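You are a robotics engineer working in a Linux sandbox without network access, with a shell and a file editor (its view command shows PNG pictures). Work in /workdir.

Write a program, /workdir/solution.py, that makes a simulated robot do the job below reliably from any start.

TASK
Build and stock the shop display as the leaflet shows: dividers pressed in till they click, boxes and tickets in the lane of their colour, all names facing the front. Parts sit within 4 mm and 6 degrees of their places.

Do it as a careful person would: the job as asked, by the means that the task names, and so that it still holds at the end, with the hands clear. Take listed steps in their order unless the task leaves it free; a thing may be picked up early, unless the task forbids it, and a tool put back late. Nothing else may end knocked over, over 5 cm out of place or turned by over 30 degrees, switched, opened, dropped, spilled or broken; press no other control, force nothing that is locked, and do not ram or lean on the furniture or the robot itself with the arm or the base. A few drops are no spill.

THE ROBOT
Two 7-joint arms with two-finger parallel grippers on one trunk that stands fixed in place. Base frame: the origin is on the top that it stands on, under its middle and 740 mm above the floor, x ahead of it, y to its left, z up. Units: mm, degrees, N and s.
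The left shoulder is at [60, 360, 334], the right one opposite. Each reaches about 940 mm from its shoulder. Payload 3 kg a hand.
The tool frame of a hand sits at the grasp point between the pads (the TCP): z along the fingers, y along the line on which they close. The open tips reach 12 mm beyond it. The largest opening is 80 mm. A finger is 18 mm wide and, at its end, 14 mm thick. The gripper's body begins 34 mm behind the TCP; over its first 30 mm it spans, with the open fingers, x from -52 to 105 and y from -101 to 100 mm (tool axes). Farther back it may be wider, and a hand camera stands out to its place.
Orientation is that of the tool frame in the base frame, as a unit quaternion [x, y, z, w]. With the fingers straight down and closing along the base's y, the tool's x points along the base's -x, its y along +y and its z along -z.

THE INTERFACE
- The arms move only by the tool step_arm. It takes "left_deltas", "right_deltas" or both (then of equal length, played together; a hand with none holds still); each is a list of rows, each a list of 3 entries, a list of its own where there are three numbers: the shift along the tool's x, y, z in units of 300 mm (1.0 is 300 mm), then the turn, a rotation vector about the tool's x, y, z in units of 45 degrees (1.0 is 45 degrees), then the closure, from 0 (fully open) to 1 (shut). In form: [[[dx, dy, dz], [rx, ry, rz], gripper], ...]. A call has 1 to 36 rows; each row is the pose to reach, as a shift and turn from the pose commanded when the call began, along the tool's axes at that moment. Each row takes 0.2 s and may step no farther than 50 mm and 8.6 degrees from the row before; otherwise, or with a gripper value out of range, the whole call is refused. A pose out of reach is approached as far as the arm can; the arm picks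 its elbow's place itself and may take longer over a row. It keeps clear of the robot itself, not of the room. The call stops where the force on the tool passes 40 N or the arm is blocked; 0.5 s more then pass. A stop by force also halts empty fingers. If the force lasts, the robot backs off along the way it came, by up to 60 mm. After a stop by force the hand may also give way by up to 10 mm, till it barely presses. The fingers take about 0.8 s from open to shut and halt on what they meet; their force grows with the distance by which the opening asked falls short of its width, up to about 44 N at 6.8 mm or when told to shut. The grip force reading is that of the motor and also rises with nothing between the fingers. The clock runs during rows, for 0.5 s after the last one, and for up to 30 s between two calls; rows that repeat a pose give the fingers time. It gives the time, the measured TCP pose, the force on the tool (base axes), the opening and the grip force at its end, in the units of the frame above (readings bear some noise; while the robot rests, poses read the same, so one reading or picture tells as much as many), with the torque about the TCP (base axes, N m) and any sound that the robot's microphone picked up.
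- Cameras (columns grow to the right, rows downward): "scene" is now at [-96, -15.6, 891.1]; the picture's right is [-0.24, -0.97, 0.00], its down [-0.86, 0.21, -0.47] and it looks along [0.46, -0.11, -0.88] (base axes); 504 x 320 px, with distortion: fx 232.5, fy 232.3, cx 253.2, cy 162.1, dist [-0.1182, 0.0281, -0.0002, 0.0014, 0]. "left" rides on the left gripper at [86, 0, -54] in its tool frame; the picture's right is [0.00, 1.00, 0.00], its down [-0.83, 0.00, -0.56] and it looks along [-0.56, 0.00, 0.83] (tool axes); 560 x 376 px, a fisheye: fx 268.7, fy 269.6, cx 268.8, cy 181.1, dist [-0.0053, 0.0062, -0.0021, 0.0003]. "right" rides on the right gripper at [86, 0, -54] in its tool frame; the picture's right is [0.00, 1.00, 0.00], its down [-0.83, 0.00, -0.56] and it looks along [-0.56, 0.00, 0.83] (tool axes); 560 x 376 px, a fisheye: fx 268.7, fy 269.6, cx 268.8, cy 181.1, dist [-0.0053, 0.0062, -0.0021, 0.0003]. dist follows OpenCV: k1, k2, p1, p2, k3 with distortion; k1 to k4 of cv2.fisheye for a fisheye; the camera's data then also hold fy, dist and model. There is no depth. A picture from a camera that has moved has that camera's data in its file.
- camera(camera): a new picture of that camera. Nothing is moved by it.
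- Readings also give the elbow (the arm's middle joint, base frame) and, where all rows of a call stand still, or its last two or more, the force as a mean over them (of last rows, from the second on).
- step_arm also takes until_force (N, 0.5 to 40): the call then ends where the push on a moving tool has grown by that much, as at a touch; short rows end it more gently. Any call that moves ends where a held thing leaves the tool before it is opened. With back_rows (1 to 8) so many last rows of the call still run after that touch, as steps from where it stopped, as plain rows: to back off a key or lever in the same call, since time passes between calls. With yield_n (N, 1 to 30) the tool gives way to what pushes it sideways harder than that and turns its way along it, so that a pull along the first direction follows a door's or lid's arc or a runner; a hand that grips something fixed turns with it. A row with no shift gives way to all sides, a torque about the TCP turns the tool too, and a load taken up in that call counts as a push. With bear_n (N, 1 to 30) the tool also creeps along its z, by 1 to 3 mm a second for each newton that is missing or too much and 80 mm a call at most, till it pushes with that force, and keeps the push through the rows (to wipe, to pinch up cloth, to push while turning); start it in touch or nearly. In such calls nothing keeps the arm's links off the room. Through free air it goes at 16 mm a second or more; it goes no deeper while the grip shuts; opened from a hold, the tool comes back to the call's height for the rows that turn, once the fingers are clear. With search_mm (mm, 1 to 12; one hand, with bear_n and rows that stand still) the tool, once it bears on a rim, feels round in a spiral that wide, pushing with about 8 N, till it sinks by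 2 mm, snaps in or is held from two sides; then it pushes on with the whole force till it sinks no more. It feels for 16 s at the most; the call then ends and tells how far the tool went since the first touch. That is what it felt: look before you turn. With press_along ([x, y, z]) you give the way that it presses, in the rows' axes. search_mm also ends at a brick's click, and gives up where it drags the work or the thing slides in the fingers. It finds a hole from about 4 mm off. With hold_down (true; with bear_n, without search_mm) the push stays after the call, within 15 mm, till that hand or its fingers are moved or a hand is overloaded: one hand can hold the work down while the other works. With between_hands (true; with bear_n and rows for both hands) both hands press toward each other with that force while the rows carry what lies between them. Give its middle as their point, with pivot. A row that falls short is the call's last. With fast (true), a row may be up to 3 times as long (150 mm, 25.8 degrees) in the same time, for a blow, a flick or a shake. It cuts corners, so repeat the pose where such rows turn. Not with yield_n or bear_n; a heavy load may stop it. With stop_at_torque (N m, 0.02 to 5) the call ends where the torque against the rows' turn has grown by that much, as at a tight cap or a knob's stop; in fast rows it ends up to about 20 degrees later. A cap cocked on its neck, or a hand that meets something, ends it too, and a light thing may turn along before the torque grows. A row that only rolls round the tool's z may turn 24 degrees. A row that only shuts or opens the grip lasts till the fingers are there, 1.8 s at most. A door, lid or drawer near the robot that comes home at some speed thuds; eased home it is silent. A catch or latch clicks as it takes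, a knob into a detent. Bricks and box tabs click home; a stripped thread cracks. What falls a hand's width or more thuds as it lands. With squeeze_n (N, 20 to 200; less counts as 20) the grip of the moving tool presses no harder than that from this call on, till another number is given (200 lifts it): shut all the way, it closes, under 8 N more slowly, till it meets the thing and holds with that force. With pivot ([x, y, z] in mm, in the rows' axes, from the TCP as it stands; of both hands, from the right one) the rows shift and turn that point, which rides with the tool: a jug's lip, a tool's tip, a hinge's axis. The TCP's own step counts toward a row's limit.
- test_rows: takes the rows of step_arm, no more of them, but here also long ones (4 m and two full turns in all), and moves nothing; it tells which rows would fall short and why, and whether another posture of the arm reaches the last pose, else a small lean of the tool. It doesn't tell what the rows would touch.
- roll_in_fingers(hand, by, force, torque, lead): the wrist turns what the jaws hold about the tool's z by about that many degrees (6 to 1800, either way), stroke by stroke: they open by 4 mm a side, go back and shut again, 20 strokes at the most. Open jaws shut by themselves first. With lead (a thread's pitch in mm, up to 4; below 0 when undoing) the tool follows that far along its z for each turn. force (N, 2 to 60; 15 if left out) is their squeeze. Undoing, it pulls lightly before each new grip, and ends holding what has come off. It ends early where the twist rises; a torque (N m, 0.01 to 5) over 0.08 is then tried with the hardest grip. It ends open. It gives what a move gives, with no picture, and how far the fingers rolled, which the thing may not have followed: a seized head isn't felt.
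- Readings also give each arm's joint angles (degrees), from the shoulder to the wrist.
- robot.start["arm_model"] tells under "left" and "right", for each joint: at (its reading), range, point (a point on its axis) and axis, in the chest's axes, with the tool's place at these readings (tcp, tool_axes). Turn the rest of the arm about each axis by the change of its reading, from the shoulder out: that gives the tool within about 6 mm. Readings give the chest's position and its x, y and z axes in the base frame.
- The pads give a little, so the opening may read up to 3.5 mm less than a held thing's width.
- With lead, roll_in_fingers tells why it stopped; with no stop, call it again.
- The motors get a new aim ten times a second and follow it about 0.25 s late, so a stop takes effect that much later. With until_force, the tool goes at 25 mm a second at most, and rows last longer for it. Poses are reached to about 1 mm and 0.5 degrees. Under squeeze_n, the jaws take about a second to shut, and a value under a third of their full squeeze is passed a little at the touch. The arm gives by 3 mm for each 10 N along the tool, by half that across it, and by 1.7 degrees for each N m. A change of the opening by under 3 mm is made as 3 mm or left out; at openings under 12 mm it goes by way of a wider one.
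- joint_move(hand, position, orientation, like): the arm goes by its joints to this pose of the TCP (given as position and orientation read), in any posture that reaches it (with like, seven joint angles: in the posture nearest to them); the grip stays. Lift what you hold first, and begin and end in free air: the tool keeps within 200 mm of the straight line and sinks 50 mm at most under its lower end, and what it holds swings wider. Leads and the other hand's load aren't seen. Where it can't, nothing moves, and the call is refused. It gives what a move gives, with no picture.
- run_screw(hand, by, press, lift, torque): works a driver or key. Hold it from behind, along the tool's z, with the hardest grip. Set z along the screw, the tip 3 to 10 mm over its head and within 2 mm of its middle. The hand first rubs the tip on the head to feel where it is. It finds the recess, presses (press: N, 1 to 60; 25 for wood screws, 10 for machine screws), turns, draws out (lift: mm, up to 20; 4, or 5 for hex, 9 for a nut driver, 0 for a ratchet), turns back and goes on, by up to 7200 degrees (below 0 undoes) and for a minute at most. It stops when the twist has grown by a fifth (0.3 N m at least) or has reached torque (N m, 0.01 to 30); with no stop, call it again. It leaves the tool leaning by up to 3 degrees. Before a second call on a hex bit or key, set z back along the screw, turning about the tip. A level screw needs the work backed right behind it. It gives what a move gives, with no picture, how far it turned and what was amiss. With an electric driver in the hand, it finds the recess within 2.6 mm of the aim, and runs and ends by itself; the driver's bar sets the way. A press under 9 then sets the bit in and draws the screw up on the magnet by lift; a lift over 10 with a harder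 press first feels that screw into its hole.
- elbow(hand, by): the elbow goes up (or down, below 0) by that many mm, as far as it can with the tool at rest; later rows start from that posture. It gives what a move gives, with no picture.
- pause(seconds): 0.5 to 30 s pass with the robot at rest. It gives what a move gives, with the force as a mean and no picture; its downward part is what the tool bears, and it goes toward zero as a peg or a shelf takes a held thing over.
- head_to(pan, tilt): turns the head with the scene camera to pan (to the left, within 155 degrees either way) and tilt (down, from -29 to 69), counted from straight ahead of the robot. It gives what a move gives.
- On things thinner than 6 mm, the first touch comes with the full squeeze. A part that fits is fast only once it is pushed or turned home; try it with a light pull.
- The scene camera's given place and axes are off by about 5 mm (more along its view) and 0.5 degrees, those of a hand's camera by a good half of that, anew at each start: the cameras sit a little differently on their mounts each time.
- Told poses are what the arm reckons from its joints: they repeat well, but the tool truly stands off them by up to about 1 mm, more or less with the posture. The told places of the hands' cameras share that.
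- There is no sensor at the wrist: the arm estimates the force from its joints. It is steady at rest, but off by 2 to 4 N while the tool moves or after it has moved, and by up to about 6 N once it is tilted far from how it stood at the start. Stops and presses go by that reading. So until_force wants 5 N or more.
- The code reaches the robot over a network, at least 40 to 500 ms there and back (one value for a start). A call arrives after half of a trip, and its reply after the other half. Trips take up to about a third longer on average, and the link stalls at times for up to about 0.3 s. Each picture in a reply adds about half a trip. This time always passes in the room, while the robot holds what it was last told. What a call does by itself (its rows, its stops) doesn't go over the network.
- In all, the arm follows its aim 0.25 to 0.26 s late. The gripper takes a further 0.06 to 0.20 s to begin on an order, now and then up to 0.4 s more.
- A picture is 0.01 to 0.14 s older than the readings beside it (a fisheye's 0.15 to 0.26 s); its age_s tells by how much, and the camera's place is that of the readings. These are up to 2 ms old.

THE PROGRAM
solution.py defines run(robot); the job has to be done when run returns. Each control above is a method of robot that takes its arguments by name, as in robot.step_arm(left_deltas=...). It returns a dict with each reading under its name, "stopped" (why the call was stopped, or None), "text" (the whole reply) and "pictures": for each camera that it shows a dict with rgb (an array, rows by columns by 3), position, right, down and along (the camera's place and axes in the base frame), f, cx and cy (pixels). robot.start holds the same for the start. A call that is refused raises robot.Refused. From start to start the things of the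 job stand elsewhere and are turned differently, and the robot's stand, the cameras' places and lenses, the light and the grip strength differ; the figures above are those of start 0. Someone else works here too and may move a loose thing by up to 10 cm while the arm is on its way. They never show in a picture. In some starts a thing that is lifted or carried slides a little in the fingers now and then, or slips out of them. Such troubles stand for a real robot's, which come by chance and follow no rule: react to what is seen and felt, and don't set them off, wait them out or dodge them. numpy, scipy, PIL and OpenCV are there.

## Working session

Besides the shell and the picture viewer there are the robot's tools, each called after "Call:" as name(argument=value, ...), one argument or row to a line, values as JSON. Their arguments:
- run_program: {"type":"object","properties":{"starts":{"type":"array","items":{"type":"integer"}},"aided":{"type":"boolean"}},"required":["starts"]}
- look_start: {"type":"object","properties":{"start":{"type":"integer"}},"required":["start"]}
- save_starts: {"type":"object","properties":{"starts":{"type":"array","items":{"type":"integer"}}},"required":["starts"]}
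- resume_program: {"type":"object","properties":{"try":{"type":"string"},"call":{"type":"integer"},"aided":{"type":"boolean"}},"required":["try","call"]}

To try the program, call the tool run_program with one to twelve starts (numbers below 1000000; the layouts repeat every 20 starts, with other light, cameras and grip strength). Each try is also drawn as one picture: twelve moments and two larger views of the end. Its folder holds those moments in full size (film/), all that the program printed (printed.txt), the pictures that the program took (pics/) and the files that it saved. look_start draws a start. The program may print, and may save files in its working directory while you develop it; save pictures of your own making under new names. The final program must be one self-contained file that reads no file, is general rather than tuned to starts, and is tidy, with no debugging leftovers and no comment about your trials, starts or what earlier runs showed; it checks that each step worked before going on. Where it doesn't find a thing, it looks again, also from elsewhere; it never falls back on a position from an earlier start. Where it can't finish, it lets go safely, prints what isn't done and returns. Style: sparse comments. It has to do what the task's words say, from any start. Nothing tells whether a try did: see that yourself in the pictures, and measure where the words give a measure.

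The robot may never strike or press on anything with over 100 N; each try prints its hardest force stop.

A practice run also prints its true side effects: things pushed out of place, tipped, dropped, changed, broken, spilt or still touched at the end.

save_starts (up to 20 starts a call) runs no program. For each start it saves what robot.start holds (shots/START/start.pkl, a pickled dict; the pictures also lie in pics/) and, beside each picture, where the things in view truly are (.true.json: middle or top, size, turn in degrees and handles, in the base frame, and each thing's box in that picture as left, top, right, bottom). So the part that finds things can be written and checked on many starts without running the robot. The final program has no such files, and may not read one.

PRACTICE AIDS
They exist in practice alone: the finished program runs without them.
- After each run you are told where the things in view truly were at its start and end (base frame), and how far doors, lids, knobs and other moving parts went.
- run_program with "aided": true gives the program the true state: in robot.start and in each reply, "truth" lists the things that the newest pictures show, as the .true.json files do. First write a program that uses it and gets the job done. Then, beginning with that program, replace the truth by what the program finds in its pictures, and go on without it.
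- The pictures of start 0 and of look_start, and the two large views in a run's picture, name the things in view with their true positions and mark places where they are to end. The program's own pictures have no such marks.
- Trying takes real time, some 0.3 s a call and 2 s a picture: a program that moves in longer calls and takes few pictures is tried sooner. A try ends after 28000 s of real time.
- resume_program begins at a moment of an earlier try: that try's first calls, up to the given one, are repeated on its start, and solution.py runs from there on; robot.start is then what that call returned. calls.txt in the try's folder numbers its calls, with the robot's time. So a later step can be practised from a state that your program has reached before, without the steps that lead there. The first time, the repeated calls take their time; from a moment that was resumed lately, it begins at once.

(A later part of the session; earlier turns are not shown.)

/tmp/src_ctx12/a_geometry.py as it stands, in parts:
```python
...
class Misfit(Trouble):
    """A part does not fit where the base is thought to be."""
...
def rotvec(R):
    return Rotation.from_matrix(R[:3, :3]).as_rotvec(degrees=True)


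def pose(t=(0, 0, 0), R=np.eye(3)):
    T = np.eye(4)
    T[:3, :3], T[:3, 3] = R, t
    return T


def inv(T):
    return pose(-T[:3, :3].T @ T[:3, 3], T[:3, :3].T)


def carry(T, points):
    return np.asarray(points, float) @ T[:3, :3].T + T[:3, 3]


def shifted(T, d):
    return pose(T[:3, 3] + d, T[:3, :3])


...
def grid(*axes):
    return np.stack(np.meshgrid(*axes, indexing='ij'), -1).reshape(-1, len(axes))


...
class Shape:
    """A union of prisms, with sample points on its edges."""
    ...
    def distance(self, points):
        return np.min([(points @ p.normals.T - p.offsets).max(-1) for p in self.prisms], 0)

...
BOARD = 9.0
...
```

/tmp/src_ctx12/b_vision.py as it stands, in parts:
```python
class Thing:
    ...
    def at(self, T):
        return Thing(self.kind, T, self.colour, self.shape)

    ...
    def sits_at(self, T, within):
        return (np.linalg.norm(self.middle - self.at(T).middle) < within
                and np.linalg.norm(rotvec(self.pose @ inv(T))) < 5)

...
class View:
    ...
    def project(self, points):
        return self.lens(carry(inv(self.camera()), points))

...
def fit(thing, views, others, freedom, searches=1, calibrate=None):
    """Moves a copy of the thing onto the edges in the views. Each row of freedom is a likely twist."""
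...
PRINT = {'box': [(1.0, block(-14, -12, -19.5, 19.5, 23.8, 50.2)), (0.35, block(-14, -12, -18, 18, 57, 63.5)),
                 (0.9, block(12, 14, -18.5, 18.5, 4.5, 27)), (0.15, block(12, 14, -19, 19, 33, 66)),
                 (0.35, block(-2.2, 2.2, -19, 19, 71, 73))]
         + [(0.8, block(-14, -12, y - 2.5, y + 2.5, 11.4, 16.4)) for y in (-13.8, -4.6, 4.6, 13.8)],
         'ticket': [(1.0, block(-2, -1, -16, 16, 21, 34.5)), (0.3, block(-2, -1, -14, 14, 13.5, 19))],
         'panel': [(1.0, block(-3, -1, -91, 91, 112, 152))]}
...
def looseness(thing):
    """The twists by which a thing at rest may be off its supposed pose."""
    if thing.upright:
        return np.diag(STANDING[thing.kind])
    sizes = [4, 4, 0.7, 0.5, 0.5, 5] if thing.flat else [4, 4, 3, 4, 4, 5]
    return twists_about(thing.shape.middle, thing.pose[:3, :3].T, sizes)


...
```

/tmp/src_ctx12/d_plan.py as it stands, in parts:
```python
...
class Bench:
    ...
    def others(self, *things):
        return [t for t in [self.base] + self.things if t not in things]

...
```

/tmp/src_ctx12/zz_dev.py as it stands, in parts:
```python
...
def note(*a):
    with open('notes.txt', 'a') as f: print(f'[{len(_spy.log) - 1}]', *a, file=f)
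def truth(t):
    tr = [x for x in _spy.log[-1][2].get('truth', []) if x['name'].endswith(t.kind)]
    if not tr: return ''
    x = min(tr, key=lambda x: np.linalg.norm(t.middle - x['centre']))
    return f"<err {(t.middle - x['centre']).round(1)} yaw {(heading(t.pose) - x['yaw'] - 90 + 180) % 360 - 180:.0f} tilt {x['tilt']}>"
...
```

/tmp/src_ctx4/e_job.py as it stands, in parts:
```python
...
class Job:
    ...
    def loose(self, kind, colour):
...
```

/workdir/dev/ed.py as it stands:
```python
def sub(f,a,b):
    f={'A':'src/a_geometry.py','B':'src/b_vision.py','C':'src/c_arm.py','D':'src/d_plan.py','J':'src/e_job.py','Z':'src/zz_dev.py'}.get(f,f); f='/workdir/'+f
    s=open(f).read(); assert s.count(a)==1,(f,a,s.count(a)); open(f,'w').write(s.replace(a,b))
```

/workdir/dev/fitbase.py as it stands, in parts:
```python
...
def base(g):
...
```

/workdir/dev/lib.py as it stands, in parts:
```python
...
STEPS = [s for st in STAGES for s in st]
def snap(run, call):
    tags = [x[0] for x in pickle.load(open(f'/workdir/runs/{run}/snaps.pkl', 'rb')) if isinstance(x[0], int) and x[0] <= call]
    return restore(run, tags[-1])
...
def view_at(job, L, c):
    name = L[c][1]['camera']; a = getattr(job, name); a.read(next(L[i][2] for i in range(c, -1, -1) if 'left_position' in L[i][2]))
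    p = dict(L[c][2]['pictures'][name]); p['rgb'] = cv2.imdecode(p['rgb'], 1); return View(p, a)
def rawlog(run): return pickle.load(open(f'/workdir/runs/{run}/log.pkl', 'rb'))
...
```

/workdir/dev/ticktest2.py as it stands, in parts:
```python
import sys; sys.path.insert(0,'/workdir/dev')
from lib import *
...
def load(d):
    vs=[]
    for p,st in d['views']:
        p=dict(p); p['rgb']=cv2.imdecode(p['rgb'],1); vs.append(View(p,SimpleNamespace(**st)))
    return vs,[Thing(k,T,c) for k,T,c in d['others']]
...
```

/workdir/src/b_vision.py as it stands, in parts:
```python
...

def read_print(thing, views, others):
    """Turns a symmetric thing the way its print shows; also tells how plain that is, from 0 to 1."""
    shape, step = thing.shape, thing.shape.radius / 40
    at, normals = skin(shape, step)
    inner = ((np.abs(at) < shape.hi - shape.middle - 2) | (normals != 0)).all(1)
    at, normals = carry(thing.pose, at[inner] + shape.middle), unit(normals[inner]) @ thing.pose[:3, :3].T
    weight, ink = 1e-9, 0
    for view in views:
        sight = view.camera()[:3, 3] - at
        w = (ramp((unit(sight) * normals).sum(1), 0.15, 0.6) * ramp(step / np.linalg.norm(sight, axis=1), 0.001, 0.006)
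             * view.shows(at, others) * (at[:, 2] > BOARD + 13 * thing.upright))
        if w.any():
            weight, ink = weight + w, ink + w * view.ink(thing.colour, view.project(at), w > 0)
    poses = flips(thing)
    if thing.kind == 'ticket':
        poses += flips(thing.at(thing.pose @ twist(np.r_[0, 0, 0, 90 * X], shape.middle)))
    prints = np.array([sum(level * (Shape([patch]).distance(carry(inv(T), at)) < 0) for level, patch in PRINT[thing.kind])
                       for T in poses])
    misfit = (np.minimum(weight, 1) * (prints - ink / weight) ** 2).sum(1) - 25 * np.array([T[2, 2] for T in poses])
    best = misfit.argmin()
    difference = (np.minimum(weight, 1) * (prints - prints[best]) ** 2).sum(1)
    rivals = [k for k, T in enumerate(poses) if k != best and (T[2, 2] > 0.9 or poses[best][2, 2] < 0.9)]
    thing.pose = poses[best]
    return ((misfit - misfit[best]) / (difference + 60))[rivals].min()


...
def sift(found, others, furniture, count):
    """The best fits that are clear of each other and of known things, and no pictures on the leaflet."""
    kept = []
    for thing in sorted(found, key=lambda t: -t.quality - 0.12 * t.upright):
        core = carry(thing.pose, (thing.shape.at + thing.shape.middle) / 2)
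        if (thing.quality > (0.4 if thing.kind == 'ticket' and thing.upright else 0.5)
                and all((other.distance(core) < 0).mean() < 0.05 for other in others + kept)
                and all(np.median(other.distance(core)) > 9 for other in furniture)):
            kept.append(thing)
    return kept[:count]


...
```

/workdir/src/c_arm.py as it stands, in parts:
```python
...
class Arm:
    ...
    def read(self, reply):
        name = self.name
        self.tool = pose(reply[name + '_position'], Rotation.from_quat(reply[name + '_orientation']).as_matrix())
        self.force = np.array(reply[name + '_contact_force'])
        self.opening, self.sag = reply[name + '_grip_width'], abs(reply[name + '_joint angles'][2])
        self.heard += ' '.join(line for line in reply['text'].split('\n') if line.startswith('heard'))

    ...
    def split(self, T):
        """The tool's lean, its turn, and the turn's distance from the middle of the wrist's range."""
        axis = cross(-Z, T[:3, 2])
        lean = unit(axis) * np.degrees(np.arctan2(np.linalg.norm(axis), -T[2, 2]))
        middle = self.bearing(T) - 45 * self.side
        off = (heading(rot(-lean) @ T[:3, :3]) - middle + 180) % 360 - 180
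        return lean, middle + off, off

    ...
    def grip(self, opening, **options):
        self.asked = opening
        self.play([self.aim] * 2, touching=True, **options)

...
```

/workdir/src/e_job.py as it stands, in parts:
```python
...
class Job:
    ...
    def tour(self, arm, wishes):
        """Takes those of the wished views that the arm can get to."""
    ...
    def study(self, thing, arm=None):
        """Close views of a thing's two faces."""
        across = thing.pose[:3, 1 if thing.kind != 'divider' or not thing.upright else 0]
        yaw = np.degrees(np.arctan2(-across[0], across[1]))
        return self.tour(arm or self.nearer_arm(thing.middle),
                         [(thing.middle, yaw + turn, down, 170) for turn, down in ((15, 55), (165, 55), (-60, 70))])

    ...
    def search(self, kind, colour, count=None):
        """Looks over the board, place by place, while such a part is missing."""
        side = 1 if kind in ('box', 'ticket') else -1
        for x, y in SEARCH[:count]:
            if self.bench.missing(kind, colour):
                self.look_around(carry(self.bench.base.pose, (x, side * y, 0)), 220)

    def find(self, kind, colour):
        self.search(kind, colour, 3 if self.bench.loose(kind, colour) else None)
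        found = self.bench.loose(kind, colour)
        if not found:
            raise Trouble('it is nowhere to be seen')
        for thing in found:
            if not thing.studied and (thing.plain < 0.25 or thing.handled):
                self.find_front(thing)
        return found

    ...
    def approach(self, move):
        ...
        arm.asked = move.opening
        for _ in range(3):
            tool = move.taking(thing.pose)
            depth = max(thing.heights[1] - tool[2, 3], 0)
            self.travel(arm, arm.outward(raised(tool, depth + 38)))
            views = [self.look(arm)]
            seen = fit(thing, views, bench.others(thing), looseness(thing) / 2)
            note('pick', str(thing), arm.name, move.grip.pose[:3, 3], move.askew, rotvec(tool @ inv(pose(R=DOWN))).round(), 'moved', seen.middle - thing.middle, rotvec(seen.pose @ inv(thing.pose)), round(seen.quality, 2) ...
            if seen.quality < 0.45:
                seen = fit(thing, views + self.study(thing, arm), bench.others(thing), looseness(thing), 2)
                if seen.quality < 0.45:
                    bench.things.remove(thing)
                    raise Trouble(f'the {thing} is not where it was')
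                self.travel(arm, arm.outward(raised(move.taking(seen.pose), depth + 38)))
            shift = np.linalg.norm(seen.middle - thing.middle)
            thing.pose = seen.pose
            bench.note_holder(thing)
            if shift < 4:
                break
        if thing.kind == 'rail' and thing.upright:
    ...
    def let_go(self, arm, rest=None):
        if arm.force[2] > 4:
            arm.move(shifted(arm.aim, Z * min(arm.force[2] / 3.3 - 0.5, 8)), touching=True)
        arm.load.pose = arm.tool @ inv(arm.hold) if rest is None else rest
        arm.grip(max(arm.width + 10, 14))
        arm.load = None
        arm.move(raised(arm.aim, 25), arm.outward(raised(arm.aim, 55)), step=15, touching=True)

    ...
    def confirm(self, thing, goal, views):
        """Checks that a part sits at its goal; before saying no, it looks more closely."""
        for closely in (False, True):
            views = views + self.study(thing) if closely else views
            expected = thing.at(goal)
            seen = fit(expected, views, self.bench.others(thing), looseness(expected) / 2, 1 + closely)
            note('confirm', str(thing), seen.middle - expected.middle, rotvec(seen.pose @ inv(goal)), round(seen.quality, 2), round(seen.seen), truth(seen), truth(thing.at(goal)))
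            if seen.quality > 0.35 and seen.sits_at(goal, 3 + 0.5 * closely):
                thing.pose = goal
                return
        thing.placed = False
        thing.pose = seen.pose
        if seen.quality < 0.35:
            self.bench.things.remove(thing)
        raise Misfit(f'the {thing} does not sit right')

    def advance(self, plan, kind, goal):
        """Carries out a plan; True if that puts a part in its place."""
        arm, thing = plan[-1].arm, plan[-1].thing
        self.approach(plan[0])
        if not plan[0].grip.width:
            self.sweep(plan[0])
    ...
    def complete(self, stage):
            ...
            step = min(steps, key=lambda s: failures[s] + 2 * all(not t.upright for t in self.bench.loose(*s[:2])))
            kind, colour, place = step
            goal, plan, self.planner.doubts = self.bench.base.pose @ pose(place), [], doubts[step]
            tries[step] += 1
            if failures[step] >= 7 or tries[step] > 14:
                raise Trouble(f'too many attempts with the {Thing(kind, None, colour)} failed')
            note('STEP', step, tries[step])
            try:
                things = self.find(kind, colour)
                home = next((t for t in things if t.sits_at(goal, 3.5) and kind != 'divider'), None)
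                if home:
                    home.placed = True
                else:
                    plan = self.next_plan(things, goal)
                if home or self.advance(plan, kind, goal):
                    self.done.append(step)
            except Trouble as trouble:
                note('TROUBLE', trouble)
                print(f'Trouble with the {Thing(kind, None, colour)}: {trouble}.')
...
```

```bash
cd /workdir; cat > /tmp/e.py <<'E'
import sys; sys.path.insert(0,'/workdir/dev')
from ed import sub
sub('B', """def read_print(thing, views, others):""", """def printed(kind, points):
    return sum(level * (Shape([patch]).distance(points) < 0) for level, patch in PRINT[kind])


def face_shift(ticket, view):
    \"\"\"How far the view shows a ticket's printed face from where it should be; None if it shows none.\"\"\"
    around = grid([-1.5], np.arange(-30, 31), np.arange(0, 52))
    ink = view.ink(ticket.colour, view.project(carry(ticket.pose, around)), around[:, 0] < 0)
    wanted = np.maximum(printed('ticket', around), np.abs(around[:, 1]) > 20)
    ink, wanted = (values.reshape(61, 52).astype(np.float32) for values in (ink, wanted))
    match = cv2.matchTemplate(ink, cv2.GaussianBlur(wanted[7:54, 8:38], (0, 0), 1.2), cv2.TM_CCOEFF_NORMED)
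    y, z = np.unravel_index(match.argmax(), match.shape)
    return (0, y - 7, z - 8) if match.max() > 0.58 else None


def read_print(thing, views, others):""")
sub('B', """    prints = np.array([sum(level * (Shape([patch]).distance(carry(inv(T), at)) < 0) for level, patch in PRINT[thing.kind])
                       for T in poses])
""", """    prints = np.array([printed(thing.kind, carry(inv(T), at)) for T in poses])
""")
sub('B', """    \"\"\"The best fits that are clear of each other and of known things, and no pictures on the leaflet.\"\"\"
    kept = []
    for thing in sorted(found, key=lambda t: -t.quality - 0.12 * t.upright):
        core = carry(thing.pose, (thing.shape.at + thing.shape.middle) / 2)
        if (thing.quality > (0.4 if thing.kind == 'ticket' and thing.upright else 0.5)
""", """    \"\"\"The best fits that rest on something, are clear of other things, and are no pictures on the leaflet.\"\"\"
    kept = []
    for thing in sorted(found, key=lambda t: -t.quality - 0.12 * t.upright):
        edges = carry(thing.pose, thing.shape.at)
        core = (edges + thing.middle) / 2
        if (thing.quality > (0.4 if thing.kind == 'ticket' and thing.upright else 0.5)
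                and (edges[:, 2].min() < BOARD + 20 or any(other.distance(edges).min() < 8 for other in others))
""")
sub('J', """                if seen.quality < 0.45:
                    bench.things.remove(thing)
""", """                if seen.quality < 0.45:
                    bench.things.remove(thing)
                    bench.phantoms.append(thing.middle)
""")
sub('J', """    def find(self, kind, colour):
        self.search(""", """    def in_pocket(self, colour, goal):
        \"\"\"The pose of the ticket that stands in or on that pocket, read from the front; None if there is none.\"\"\"
        for arm in self.arms:
            ticket = Thing('ticket', arm.base @ inv(self.bench.base.pose) @ goal, colour)
            for view in self.tour(arm, [(ticket.middle, 0, 45, 170)]):
                shift = face_shift(ticket, view)
                note('pocket', colour, arm.name, shift, truth(ticket))
                if shift:
                    return goal @ pose(shift)
        return None

    def find(self, kind, colour, goal):
        if kind == 'ticket' and (kind, colour) in self.bench.touched and not self.bench.loose(kind, colour):
            if (T := self.in_pocket(colour, goal)) is not None:
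                ticket = Thing(kind, T, colour)
                ticket.plain, ticket.handled, ticket.studied = 1, True, True
                self.bench.things.append(ticket)
        self.search(""")
sub('J', """                things = self.find(kind, colour)
                home = next((t for t in things if t.sits_at(goal, 3.5) and kind != 'divider'), None)
""", """                things = self.find(kind, colour, goal)
                home = next((t for t in things if t.sits_at(goal, 4.5 if kind == 'ticket' else 3.5)
                             and kind != 'divider'), None)
""")
sub('J', """        arm.grip(max(arm.width + 10, 14))
        arm.load = None
""", """        gap, arm.load = 5.5 if arm.load.kind == 'ticket' else 10, None
        with suppress(Trouble):
            arm.grip(max(arm.width + gap, 14))
""")
sub('J', """        \"\"\"Checks that a part sits at its goal; before saying no, it looks more closely.\"\"\"
        for closely in (False, True):
            views = views + self.study(thing) if closely else views
            expected = thing.at(goal)
            seen = fit(expected, views, self.bench.others(thing), looseness(expected) / 2, 1 + closely)
            note('confirm', str(thing), seen.middle - expected.middle, rotvec(seen.pose @ inv(goal)), round(seen.quality, 2), round(seen.seen), truth(seen), truth(thing.at(goal)))
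            if seen.quality > 0.35 and seen.sits_at(goal, 3 + 0.5 * closely):
                thing.pose = goal
                return
        thing.placed = False
        thing.pose = seen.pose
        if seen.quality < 0.35:
            self.bench.things.remove(thing)
        raise Misfit(f'the {thing} does not sit right')
""", """        \"\"\"Checks that a part sits at its goal; before saying no, it looks more closely.\"\"\"
        seen = expected = thing.at(goal)
        if thing.kind == 'ticket':
            if (T := self.in_pocket(thing.colour, goal)) is not None:
                seen.pose, seen.quality, thing.studied = T, 1, True
        else:
            for searches in (1, 2):
                seen = fit(expected, views, self.bench.others(thing), looseness(expected) / 2, searches)
                note('confirm', str(thing), seen.middle - expected.middle, rotvec(seen.pose @ inv(goal)), round(seen.quality, 2), round(seen.seen), truth(seen), truth(thing.at(goal)))
                if searches == 1 and not (seen.quality > 0.35 and seen.sits_at(goal, 3)):
                    views = views + self.study(thing)
                else:
                    break
        thing.placed = seen.quality > 0.35 and seen.sits_at(goal, NEAR[thing.kind])
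        thing.pose = goal if thing.placed else seen.pose
        if seen.quality < 0.35:
            self.bench.things.remove(thing)
        if not thing.placed:
            raise Misfit(f'the {thing} does not sit right')
""")
E
python /tmp/e.py; sed -n '/def confirm/,/def complete/p' src/e_job.py
```

```text
    def confirm(self, thing, goal, views):
        """Checks that a part sits at its goal; before saying no, it looks more closely."""
        seen = expected = thing.at(goal)
        if thing.kind == 'ticket':
            if (T := self.in_pocket(thing.colour, goal)) is not None:
                seen.pose, seen.quality, thing.studied = T, 1, True
        else:
            for searches in (1, 2):
                seen = fit(expected, views, self.bench.others(thing), looseness(expected) / 2, searches)
                note('confirm', str(thing), seen.middle - expected.middle, rotvec(seen.pose @ inv(goal)), round(seen.quality, 2), round(seen.seen), truth(seen), truth(thing.at(goal)))
                if searches == 1 and not (seen.quality > 0.35 and seen.sits_at(goal, 3)):
                    views = views + self.study(thing)
                else:
                    break
        thing.placed = seen.quality > 0.35 and seen.sits_at(goal, NEAR[thing.kind])
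        thing.pose = goal if thing.placed else seen.pose
        if seen.quality < 0.35:
            self.bench.things.remove(thing)
        if not thing.placed:
            raise Misfit(f'the {thing} does not sit right')

    def advance(self, plan, kind, goal):
        """Carries out a plan; True if that puts a part in its place."""
        arm, thing = plan[-1].arm, plan[-1].thing
        self.approach(plan[0])
        if not plan[0].grip.width:
            self.sweep(plan[0])
            return False
        self.grasp(plan[0])
        plan[0].arm.origin = thing.pose if thing.upright or thing.flat else None
        if thing.kind != kind:
            self.slide(arm, plan[0].target)
            return False
        for giving, taking in pairwise(plan):
            self.hand_over(giving, taking)
        self.put(arm, plan[-1].target, plan[-1].final)
        if plan[-1].final:
            self.confirm(thing, goal, [self.look(arm)])
            thing.placed = True
        else:
            thing.handled = False
        return plan[-1].final

    def complete(self, stage):
```

```bash
cd /workdir; cat > dev/conftest.py <<'E'
import sys,re,os; sys.path.insert(0,'/workdir/dev')
from lib import *
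R={}
for d in sorted(glob.glob('/workdir/runs/04[0134]*'))[int(sys.argv[1])::2][:8]:
    run=d.split('/')[-1]
    notes=open(d+'/notes.txt').read().split('\n'); L=rawlog(run); step=None; last=None
    for l in notes:
        if m:=re.match(r'\[\d+\] STEP (\(.*\)) \d',l): step=eval(m[1]); last=None
        m=re.match(r'\[(\d+)\] confirm',l)
        if not m or step[0]=='ticket' or last: continue
        c=int(m[1]); last=c; job=snap(run,c); b=job.bench; v=view_at(job,L,c)
        others=[b.base]+[t for t in b.things if t.placed]
        kind,col,place=step; goal=b.base.pose@pose(place); me=Thing(kind,goal,col)
        tests=[('there',me,others),('high6',me.at(shifted(goal,-6*Z)),others),('high12',me.at(shifted(goal,-12*Z)),others),('high20',me.at(shifted(goal,-20*Z)),others)]
        nxt=[s for s in STEPS if s[0]==kind and s not in job.done and s!=step and s[2][0]==place[0]]
        if nxt: tests.append(('absent',Thing(kind,b.base.pose@pose(nxt[0][2]),nxt[0][1]),others+[me]))
        for name,t,o in tests:
            s=fit(t,[v],o,looseness(t)/2,1)
            R.setdefault((kind+str(place[2] if kind=='box' else ''),name),[]).append((s.quality,np.linalg.norm(s.middle-t.middle),s.quality>.35 and s.sits_at(t.pose,3),s.evidence))
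pickle.dump(R,open(f'/tmp/ct{sys.argv[1]}.pkl','wb'))
E
(python dev/conftest.py 0 & python dev/conftest.py 1; wait); python - <<'E'
import pickle,numpy as np
R={}
for k in '01':
    for a,b in pickle.load(open(f'/tmp/ct{k}.pkl','rb')).items(): R.setdefault(a,[]).extend(b)
for k in sorted(R):
    a=np.array(R[k],float); print(k,len(a),'pass',int(a[:,2].sum()),'q',np.percentile(a[:,0],[0,10,50,90,100]).round(2),'d',np.percentile(a[:,1],[50,90,100]).round(1))
E
```

```text
('box21', 'absent') 30 pass 7 q [0.   0.   0.22 0.61 0.78] d [1.8 5.  6.1]
('box21', 'high12') 45 pass 30 q [0.17 0.29 0.61 0.73 0.82] d [2.  3.1 3.8]
('box21', 'high20') 45 pass 14 q [0.   0.   0.4  0.59 0.71] d [3.  6.1 7.8]
('box21', 'high6') 45 pass 29 q [0.   0.   0.62 0.78 0.86] d [2.  3.4 4.3]
('box21', 'there') 45 pass 40 q [0.4  0.55 0.68 0.82 0.87] d [1.5 2.9 3.5]
('box44.5', 'absent') 30 pass 8 q [0.   0.   0.29 0.45 0.52] d [3.7 7.2 7.9]
('box44.5', 'high12') 45 pass 31 q [0.   0.   0.59 0.74 0.8 ] d [1.8 2.5 3.4]
('box44.5', 'high20') 45 pass 28 q [0.   0.   0.52 0.7  0.78] d [1.  2.1 7.9]
('box44.5', 'high6') 45 pass 29 q [0.   0.11 0.61 0.74 0.87] d [2.3 4.  5.7]
('box44.5', 'there') 45 pass 40 q [0.33 0.54 0.7  0.9  0.92] d [1.3 2.9 3.9]
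('divider', 'absent') 48 pass 0 q [0.07 0.12 0.16 0.26 0.32] d [5.2 5.8 6.5]
('divider', 'high12') 64 pass 43 q [0.   0.   0.84 0.89 0.9 ] d [0.5 1.5 1.8]
('divider', 'high20') 64 pass 27 q [0.   0.   0.   0.88 0.89] d [0.  0.8 2. ]
('divider', 'high6') 64 pass 61 q [0.   0.83 0.87 0.9  0.92] d [1.  1.8 3.9]
('divider', 'there') 64 pass 64 q [0.4  0.6  0.87 0.92 0.95] d [0.6 1.2 2. ]
('panel', 'high12') 15 pass 15 q [0.53 0.66 0.88 0.92 0.92] d [0.9 1.4 2.4]
('panel', 'high20') 15 pass 14 q [0.34 0.54 0.88 0.91 0.92] d [0.8 1.6 2.4]
('panel', 'high6') 15 pass 15 q [0.54 0.86 0.9  0.92 0.92] d [0.8 1.1 1.3]
('panel', 'there') 15 pass 15 q [0.73 0.74 0.84 0.92 0.94] d [0.7 1.  1.2]
('rail', 'high12') 16 pass 9 q [0.   0.23 0.76 0.85 0.86] d [1.6 4.2 4.9]
('rail', 'high20') 16 pass 7 q [0.   0.   0.48 0.87 0.88] d [1.3 3.9 5.2]
('rail', 'high6') 16 pass 14 q [0.26 0.41 0.77 0.85 0.86] d [1.3 2.7 3.5]
('rail', 'there') 16 pass 15 q [0.32 0.57 0.78 0.81 0.82] d [0.9 2.  3.1]
```

```bash
cd /workdir && wc -l src/* && cat src/e_job.py | head -420
```

```text
   260 src/a_geometry.py
   508 src/b_vision.py
   167 src/c_arm.py
   403 src/d_plan.py
   673 src/e_job.py
    97 src/zz_dev.py
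  2108 total


# ---------------------------------------------------------------- the job

# The leaflet's stages. Each step is a kind of part, its colour, and its place on the base.
STAGES = [[('divider', 'divider', (0, y, 9)) for y in SLOTS],
          [('rail', 'rail', (-42, 0, 9))],
          [('box', c, (-23, y, 21)) for c, y in reversed(LANES.items())],
          [('box', c, (20.3, y, 44.5)) for c, y in reversed(LANES.items())],
          [('panel', 'panel', (42, 0, 9))],
          [('ticket', c, (-45.7, LANES[c], 13)) for c in ('orange', 'teal', 'purple')]]
# Where to look for the kit, from the base: target, heading, pitch and distance of the camera.
SURVEY = {'left': [((20, 240), -130, 55, 290), ((20, 260), -200, 60, 280), ((10, 300), 0, 80, 260),
                   ((10, 190), 20, 70, 260)],
          'right': [((-40, -200), 0, 85, 290), ((0, -320), 0, 75, 300), ((60, -270), 120, 65, 330),
                    ((70, -200), 0, 90, 290)]}
SEARCH = [(-50, 230), (60, 250), (-40, 40), (80, 0), (0, -220), (-180, 120), (0, 380)]
# Parts are aimed toward a chamfer or wall to slide on; a divider lands front first, so its catch takes the push.
BIAS = {'rail': pose(0.7 * X), 'panel': pose(-0.7 * X), 'ticket': pose(1.6 * X, rot(-5.5 * Y)), 'box': np.eye(4),
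        'divider': pose(R=rot(-0.9 * Y))}
SIDEWAYS = [(0, 0), (0, 0.9), (0, -0.9), (0, 1.8), (0, -1.8), (1, 0.4), (1, -0.4), (-1, 0.4), (-1, -0.4),
            (0, 2.7), (0, -2.7), (1, 1.3), (1, -1.3), (-1, 1.3), (-1, -1.3)]
NUDGES = {'rail': SIDEWAYS, 'panel': SIDEWAYS[:1] + SIDEWAYS, 'divider': SIDEWAYS[:9],
          'box': [(0, 0), (0, 0), (0, 2), (0, -2)],
          'ticket': [(0, 0), (0.8, 0), (-0.8, 0), (0, 1.5), (0, -1.5), (1.6, 0), (-1.6, 0)]}
STAND_NUDGES = {'ticket': [(x, 0) for x in (0, 1.2, -1.2, 2.4, -2.4, 3.6, -3.6)], 'divider': [(0, 0), (0, 1.5), (0, -1.5)],
                'panel': [(0, 0), (0, 0), (1.5, 0), (-1.5, 0)], 'box': [(0, 0)], 'rail': [(0, 0)]}
SQUEEZE = {'box': 20, 'ticket': 20}
# A part that stops less than this above its seat is in: on a stand, and in the display.
SHORT = {'divider': (9, 4.5), 'rail': (25, 9), 'panel': (9, 8), 'box': (25, 21), 'ticket': (7, 2.5)}
LEVER = 40
LONG, DEEP = ('rail', 'panel'), ('divider', 'box', 'panel')


class Job:
    def __init__(self, robot):
        self.robot = robot
        self.left, self.right = self.arms = [Arm(robot, 'left'), Arm(robot, 'right')]
        self.bench = Bench(self.arms)
        self.planner = Planner(self.bench, self.arms)
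        self.active, self.done = None, []

    def undone(self):
        return [str(Thing(step[0], None, step[1])) for stage in STAGES for step in stage if step not in self.done]

    # Getting about

    def follow(self, arm, goal):
        for path in self.bench.paths(arm, arm.aim, goal, max(arm.opening, arm.asked), arm.load, arm.hold):
            if arm.manages(path[1:-3] + [goal]):
                return arm.play(arm.through(path))
        raise Blocked(f'no free way for the {arm.name} hand')

    def swing(self, arm, goal):
        if np.linalg.norm(arm.aim - goal) > 1:
            if arm.aim[2, 3] < 275:
                try:
                    self.follow(arm, arm.above(arm.aim))
                except Blocked:
                    self.follow(arm, arm.outward(at_height(arm.aim, 300)))
            arm.swing(goal)

    def engage(self, arm, goal=None):
        """One arm works at a time. It turns toward a far goal by its joints: straight moves let the elbow sag."""
        if self.active not in (None, arm):
            self.swing(self.active, self.active.home)
        self.active = arm
        if goal is not None and not arm.load:
            turn = arm.bearing(arm.above(goal)) - arm.bearing(arm.above(arm.aim))
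            if arm.sag > 25 or abs(turn) > 30 or arm.bearing(arm.aim) > 120:
                self.swing(arm, arm.above(goal))

    def travel(self, arm, goal):
        self.engage(arm, goal)
        self.follow(arm, goal)

    def look(self, arm):
        view = arm.look()
        if arm.wood is not None:
            self.bench.note_bare(view)
        return view

    def tour(self, arm, wishes):
        """Takes those of the wished views that the arm can get to."""
        views = []
        for wish in wishes:
            goal = self.bench.vantage(arm, *wish)
            if goal is not None:
                with suppress(Blocked):
                    self.travel(arm, goal)
                    views.append(self.look(arm))
        return views

    # Finding things

    def find_base(self):
        for arm in self.arms:
            arm.move(at_height(arm.aim, 320))
            arm.swing(arm.aloft(20 * arm.side))
        for pan, tilt in ((None, None), (0, 62), (25, 55), (-25, 55)):
            if pan is not None:
                self.robot.head_to(pan=pan, tilt=tilt)
            T = spot_base(View(self.robot.camera(camera='scene')['pictures']['scene']))
            if T is not None:
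                return self.bench.lay_out(T)
        raise Trouble('the base is not in sight')

    def calibrate(self, arm):
        """Finds the base and the error of the camera's mount together, from three sides."""
        bench = self.bench
        for turn in (0, 20, -20):
            target = bench.base.pose[:3, 3] + 25 * Z
            views = self.tour(arm, [(target, turn - arm.side * yaw, down, 200)
                                    for yaw, down in ((0, 85), (90, 55), (180, 65))])
            arm.mount_error = np.eye(4)
            base = fit(bench.base, views[:1], [], [9, 9, 0.01, 0.01, 0.01, 4], 3)
            for searches in (2, 0):
                base = fit(base, views, [], [3, 3, 0.5, 0.1, 0.1, 0.7], searches, arm)
            note('calibrate', arm.name, base.pose[:3, 3], base.quality, arm.mount_error[:3, 3])
            if len(views) == 3 and base.quality > 0.6:
                arm.base = base.pose
                bench.lay_out(base.pose)
                ring = carry(base.pose, grid(np.arange(-90, 91, 10), [-125, -115, 115, 125], [0]))
                arm.wood = np.median(np.concatenate(
                    [sample(v.hue, v.project(ring[v.shows(ring, [base])])) for v in views]), 0)[:2]
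                for view in views:
                    bench.note_bare(view)
                return views
        raise Trouble('the base cannot be made out')

    def take_stock(self, views, lo, hi, kinds=GRIPS):
        """Checks the known parts against the views, and looks between lo and hi for those that are missing."""
        bench = self.bench
        for thing in [t for t in bench.things if not t.placed]:
            if ((thing.middle > lo) & (thing.middle < hi))[:2].all() and self.is_gone(thing, views):
                note('gone', str(thing))
                bench.things.remove(thing)
        for part in KIT:
            if bench.missing(*part) and part[0] in kinds:
                furniture = bench.fixed + bench.furniture[:1]
                for thing in detect(*part, views, bench.others(), furniture, lo, hi, bench.missing(*part)):
                    thing.handled = part in bench.touched
                    misses = sum(np.linalg.norm(thing.middle - place) < 15 for place in bench.phantoms)
                    if thing.quality > 0.8 or misses < (1 if thing.quality < 0.6 else 3):
                        bench.things.append(thing)
        for thing in bench.things:
            if thing.kind in PRINT and not thing.placed and thing.plain < 0.25:
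                thing.plain = read_print(thing, views, bench.others(thing))
            bench.note_holder(thing)
        note('stock', [(str(t), t.middle.round(), round(heading(t.pose)), round(t.quality, 2), round(t.plain, 2)) for t in bench.things if not t.placed and ((t.middle > lo) & (t.middle < hi))[:2].all()])

    def is_gone(self, thing, views):
        seen = fit(thing, views, self.bench.others(thing), looseness(thing) / 2)
        return seen.seen > 30 and seen.quality < 0.3

    def survey(self, arm, views, kinds):
        centre = self.bench.base.pose
        wishes = [(carry(centre, (*at, 20)), *how) for at, *how in SURVEY[arm.name]]
        views = views + self.tour(arm, wishes)
        corners = carry(centre, grid([-170, 210], [-110 * arm.side, 470 * arm.side], [0]))
        self.take_stock(views, corners.min(0), corners.max(0), kinds)

    def nearer_arm(self, point):
        return self.left if point[1] > self.bench.base.middle[1] + 90 else self.right

    def study(self, thing, arm=None):
        """Close views of a thing's two faces."""
        across = thing.pose[:3, 1 if thing.kind != 'divider' or not thing.upright else 0]
        yaw = np.degrees(np.arctan2(-across[0], across[1]))
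        return self.tour(arm or self.nearer_arm(thing.middle),
                         [(thing.middle, yaw + turn, down, 170) for turn, down in ((15, 55), (165, 55), (-60, 70))])

    def find_front(self, thing):
        views, others = self.study(thing), self.bench.others(thing)
        seen = settle(thing, views, others)
        if thing.handled and seen.quality < 0.8:
            around = self.bench.fixed + self.bench.furniture[:1], thing.middle - 70, thing.middle + 70
            for other in detect(thing.kind, thing.colour, views, others, *around, 1):
                if other.quality > seen.quality + 0.1:
                    seen, thing.plain = other, 0
        if thing.kind in PRINT:
            seen.plain = read_print(seen, views, others)
        note('front', str(thing), thing.plain, seen.plain, seen.quality, rotvec(seen.pose @ inv(thing.pose)), truth(seen))
        if seen.plain < min(thing.plain, 0.25):
            seen = fit(thing, views, others, looseness(thing), 2)
        if seen.quality > 0.4:
            thing.pose, thing.shape, thing.plain = seen.pose, seen.shape, max(seen.plain, thing.plain)
        thing.studied = True

    def look_around(self, point, distance=240):
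        """Takes stock near a point, from three sides."""
        arm = self.nearer_arm(point)
        target = np.r_[point[:2], 30]
        middle = arm.split(pose(target, DOWN))
        views = self.tour(arm, [(target, middle[1] - middle[2] + turn, down, distance)
                                for turn, down in ((-110, 65), (0, 75), (110, 65))])
        if views:
            self.take_stock(views, target - 170, target + 170)
        return views

    def track_base(self, arm):
        """Finds the base again, in case it has been pushed."""
        bench = self.bench
        views = self.tour(arm, [(bench.base.middle, -arm.side * yaw, 60, 200) for yaw in (0, 90, 180)])
        base = fit(bench.base.at(arm.base), views, bench.things, [6, 6, 0.01, 0.01, 0.01, 3], 3)
        note('track', base.pose[:3, 3] - arm.base[:3, 3], rotvec(base.pose @ inv(arm.base)), base.quality, base.seen)
        if base.quality > 0.55:
            change = base.pose @ inv(arm.base)
            bench.move_base(change)
            for each in self.arms:
                each.base = change @ each.base

    def get_ready(self):
        self.find_base()
        self.bench.barred = [Thing('unseen', self.bench.base.pose)]
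        for arm, kinds in ((self.left, ('box', 'ticket')), (self.right, GRIPS)):
            self.survey(arm, self.calibrate(arm)[:1], kinds)
        self.bench.barred = []
        for part in KIT:
            self.search(*part, 2)

    def search(self, kind, colour, count=None):
        """Looks over the board, place by place, while such a part is missing."""
        side = 1 if kind in ('box', 'ticket') else -1
        for x, y in SEARCH[:count]:
            if self.bench.missing(kind, colour):
                self.look_around(carry(self.bench.base.pose, (x, side * y, 0)), 220)

    def in_pocket(self, colour, goal):
        """The pose of the ticket that stands in or on that pocket, read from the front; None if there is none."""
        for arm in self.arms:
            ticket = Thing('ticket', arm.base @ inv(self.bench.base.pose) @ goal, colour)
            for view in self.tour(arm, [(ticket.middle, 0, 45, 170)]):
                shift = face_shift(ticket, view)
                note('pocket', colour, arm.name, shift, truth(ticket))
                if shift:
                    return goal @ pose(shift)
        return None

    def find(self, kind, colour, goal):
        if kind == 'ticket' and (kind, colour) in self.bench.touched and not self.bench.loose(kind, colour):
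            if (T := self.in_pocket(colour, goal)) is not None:
                ticket = Thing(kind, T, colour)
                ticket.plain, ticket.handled, ticket.studied = 1, True, True
                self.bench.things.append(ticket)
        self.search(kind, colour, 3 if self.bench.loose(kind, colour) else None)
        found = self.bench.loose(kind, colour)
        if not found:
            raise Trouble('it is nowhere to be seen')
        for thing in found:
            if not thing.studied and (thing.plain < 0.25 or thing.handled):
                self.find_front(thing)
        return found

    # Handling

    def workable(self, move):
        """Whether there is a way for the move that the arm can follow."""
        arm, grip = move.arm, move.grip
        start, end = move.taking(move.start), move.target @ grip.pose
        high, lifted = arm.outward(raised(start, 55)), shifted(start, Z * (22 + LEVER * bool(move.askew)))
        self.engage(arm, high)
        if not grip.width:
            return arm.manages([high, start, end])
        if not arm.manages([high, start]):
            return False
        hover = end if move.handed else shifted(end, Z * HOVER[move.thing.kind])
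        paths = self.bench.paths(arm, lifted, hover, grip.width, move.thing, grip.pose)
        return any(arm.manages([high, lifted, *path[1:-3], hover, end, arm.outward(raised(end, 55))])
                   for path in islice(paths, 8))

    def next_plan(self, things, goal):
        things = sorted(things, key=lambda t: (not t.upright, np.linalg.norm(t.middle - goal[:3, 3])))
        for plan in self.planner.plans(things, goal):
            if all(self.workable(move) for move in reversed(plan)):
                return plan[:1 + [move.handed for move in plan].index(False)]
        raise Trouble('no hand can get at it')

    def approach(self, move):
        """Brings the hand over a thing, and checks that it and its neighbours are where they were."""
        arm, thing, bench = move.arm, move.thing, self.bench
        arm.asked = move.opening
        for _ in range(3):
            tool = move.taking(thing.pose)
            depth = max(thing.heights[1] - tool[2, 3], 0)
            self.travel(arm, arm.outward(raised(tool, depth + 38)))
            views = [self.look(arm)]
            seen = fit(thing, views, bench.others(thing), looseness(thing) / 2)
            note('pick', str(thing), arm.name, move.grip.pose[:3, 3], move.askew, rotvec(tool @ inv(pose(R=DOWN))).round(), 'moved', seen.middle - thing.middle, rotvec(seen.pose @ inv(thing.pose)), round(seen.quality, 2), round(seen.seen), truth(seen))
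            if seen.quality < 0.45:
                seen = fit(thing, views + self.study(thing, arm), bench.others(thing), looseness(thing), 2)
                if seen.quality < 0.45:
                    bench.things.remove(thing)
                    bench.phantoms.append(thing.middle)
                    raise Trouble(f'the {thing} is not where it was')
                self.travel(arm, arm.outward(raised(move.taking(seen.pose), depth + 38)))
            shift = np.linalg.norm(seen.middle - thing.middle)
            thing.pose = seen.pose
            bench.note_holder(thing)
            if shift < 4:
                break
        if thing.kind == 'rail' and thing.upright:
            self.check_pockets(thing, views)
        for other in bench.others(thing, bench.base):
            if not other.placed and other.distance(thing.middle) < 150 and self.is_gone(other, views):
                over = arm.aim
                if self.is_gone(other, self.study(other, arm)):
                    bench.things.remove(other)
                    raise Trouble(f'the {other} is not where it was')
                self.travel(arm, over)
        arm.move(raised(move.taking(thing.pose), depth + 18))

    def check_pockets(self, rail, views):
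        """Which side the rail's pockets are on shows best from straight above."""
        seen = settle(rail, views, self.bench.others(rail))
        note('pockets', seen.plain, round(angle(seen.pose[:3, 0], rail.pose[:3, 0])))
        if seen.plain > 0.2:
            rail.plain = max(rail.plain, seen.plain)
            if angle(seen.pose[:3, 0], rail.pose[:3, 0]) > 90:
                rail.pose = seen.pose
                raise Trouble('the rail is the other way round')

    def sweep(self, move):
        arm, thing = move.arm, move.thing
        way, tool = (move.target - move.start)[:3, 3], move.taking(thing.pose)
        self.planner.swept.append((thing.middle, way))
        thing.handled = True
        self.bench.touched.add((thing.kind, thing.colour))
        for goal in (tool, tool, shifted(tool, way), shifted(tool, way)):
            if arm.tool[2, 3] < tool[2, 3] + 2 or goal is tool:
                arm.move(goal, step=3, until_force=8, touching=True)
            note('sweep', str(thing), way, arm.tool[:3, 3], arm.force, truth(thing))
        back = shifted(arm.aim, -3 * unit(way))
        thing.pose = laid_flat(thing.at(shifted(thing.pose, (back - tool)[:3, 3] * (1, 1, 0))), True).pose
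        arm.move(back, arm.outward(raised(back, 60)), step=15, touching=True)
        self.look_around(thing.middle, 190)

    def grasp(self, move):
        arm, thing, grip = move.arm, move.thing, move.grip
        tool = backed(move.taking(thing.pose), -grip.sink)
        for _ in range(2):
            arm.move(tool, step=1.5 if grip.sink else 35, until_force=9, touching=True)
            if np.linalg.norm((arm.tool - tool)[:3, 3]) < 2.5:
                break
        else:
            raise Trouble(f'the fingers met something beside the {thing}')
        off = inv(move.taking(thing.pose)) @ arm.tool
        thing.handled = True
        self.bench.touched.add((thing.kind, thing.colour))
        if move.askew:
            arm.grip(0, squeeze_n=20)
            note('askew', arm.opening, arm.force, truth(thing))
            arm.move(shifted(arm.aim, Z * LEVER), step=5, touching=True)
        arm.grip(0, squeeze_n=SQUEEZE.get(thing.kind, 200))
        note('grasp', str(thing), arm.name, grip.width, arm.opening, arm.force, truth(thing))
        if not max(grip.width - 4.5, 1.5) < arm.opening < grip.width + 3:
            if arm.opening < 1.5:
                self.bench.things.remove(thing)
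                self.bench.phantoms.append(thing.middle)
            arm.grip(move.opening)
            raise Trouble(f'the fingers missed the {thing}')
        # The pads square the part up and centre it.
        arm.hold = grip.pose @ pose(off[:3, 3] * (1, 0, 1), rot(Y * rotvec(off)[1]))
        arm.load, arm.width, arm.origin, arm.heard = thing, arm.opening, None, ''
        thing.shape, thing.studied = SHAPES[thing.kind], False

    def bring(self, arm, T):
        """Lifts the load and carries it to T."""
        arm.move(shifted(arm.aim, Z * 22), step=10)
        self.travel(arm, T @ arm.hold)
        if not arm.holds():
            raise Trouble(f'the {arm.load} slipped out')
        arm.load.pose = arm.tool @ inv(arm.hold)

    def hand_over(self, giving, taking):
        giver, taker, thing, bench = giving.arm, taking.arm, giving.thing, self.bench
        self.bring(giver, giving.target)
        bench.barred = [Thing('hand', giver.tool, shape=hand(round(giver.opening)))]
        self.active, taker.asked = taker, taking.opening
        try:
            self.travel(taker, backed(thing.pose @ taking.grip.pose, 55))
            views, others = [self.look(taker)], bench.others(thing) + bench.barred
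            seen = fit(thing, views, others, twists_about(thing.shape.middle, np.eye(3), [1.5] * 6))
            note('pass', str(thing), taker.name, taking.grip.pose[:3, 3], seen.middle - thing.middle, rotvec(seen.pose @ inv(thing.pose)), round(seen.quality, 2), round(seen.seen), truth(seen), truth(thing))
            if seen.quality > 0.5:
                thing.pose = seen.pose
                if thing.kind == 'ticket' and thing.plain < 0.25:
                    thing.plain = read_print(seen, views, others)
                    turn = inv(thing.pose) @ seen.pose
                    if not np.allclose(turn, np.eye(4)):
                        giver.hold, giver.origin = inv(turn) @ giver.hold, None
                        raise Trouble(f'the {thing} is the other way round')
            taker.move(backed(thing.pose @ taking.grip.pose, 35))
            self.grasp(taking)
        finally:
            spare, self.active = (giver, taker) if taker.load else (taker, giver)
            bench.barred, spare.load = [], None
            spare.grip(min(spare.opening + 14, 80))
            away = backed(spare.aim, 70)
            spare.move(away, spare.outward(at_height(away, max(away[2, 3], 280))), step=20, touching=True)
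            spare.swing(spare.home)

    def check_hold(self, arm, view, short):
        """Measures how a long load sits in the fingers, and whether one that stopped short had only slid down."""
        if not arm.holds():
            raise Trouble(f'the {arm.load} slipped out')
        load, others = arm.load, self.bench.others(arm.load)
        load.pose = arm.tool @ inv(arm.hold)
        note('held', str(load), truth(load))
        freedom = twists_about(arm.hold[:3, 3], arm.hold[:3, :3], [1.5, 0.3, 1.2, 0.3, 2, 0.3])
        seen = fit(load, [view], others, freedom)
        slid = fit(load.at(shifted(load.pose, -Z * short)), [view], others, freedom)
        note('hold', str(load), *[((t.middle - load.middle).round(1).tolist(), rotvec(t.pose @ inv(load.pose)).round().tolist(), round(t.quality, 2), round(t.evidence)) for t in (seen, slid)])
        if 0 < short < 26 and load.kind in DEEP and slid.quality > max(seen.quality + 0.15, 0.6):
            load.pose = slid.pose
        elif load.kind in LONG and seen.quality > 0.5 or load.kind == 'box' and short and seen.quality > 0.7:
            load.pose = seen.pose
        arm.hold = inv(load.pose) @ arm.tool

    def sight(self, arm, view, target):
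```

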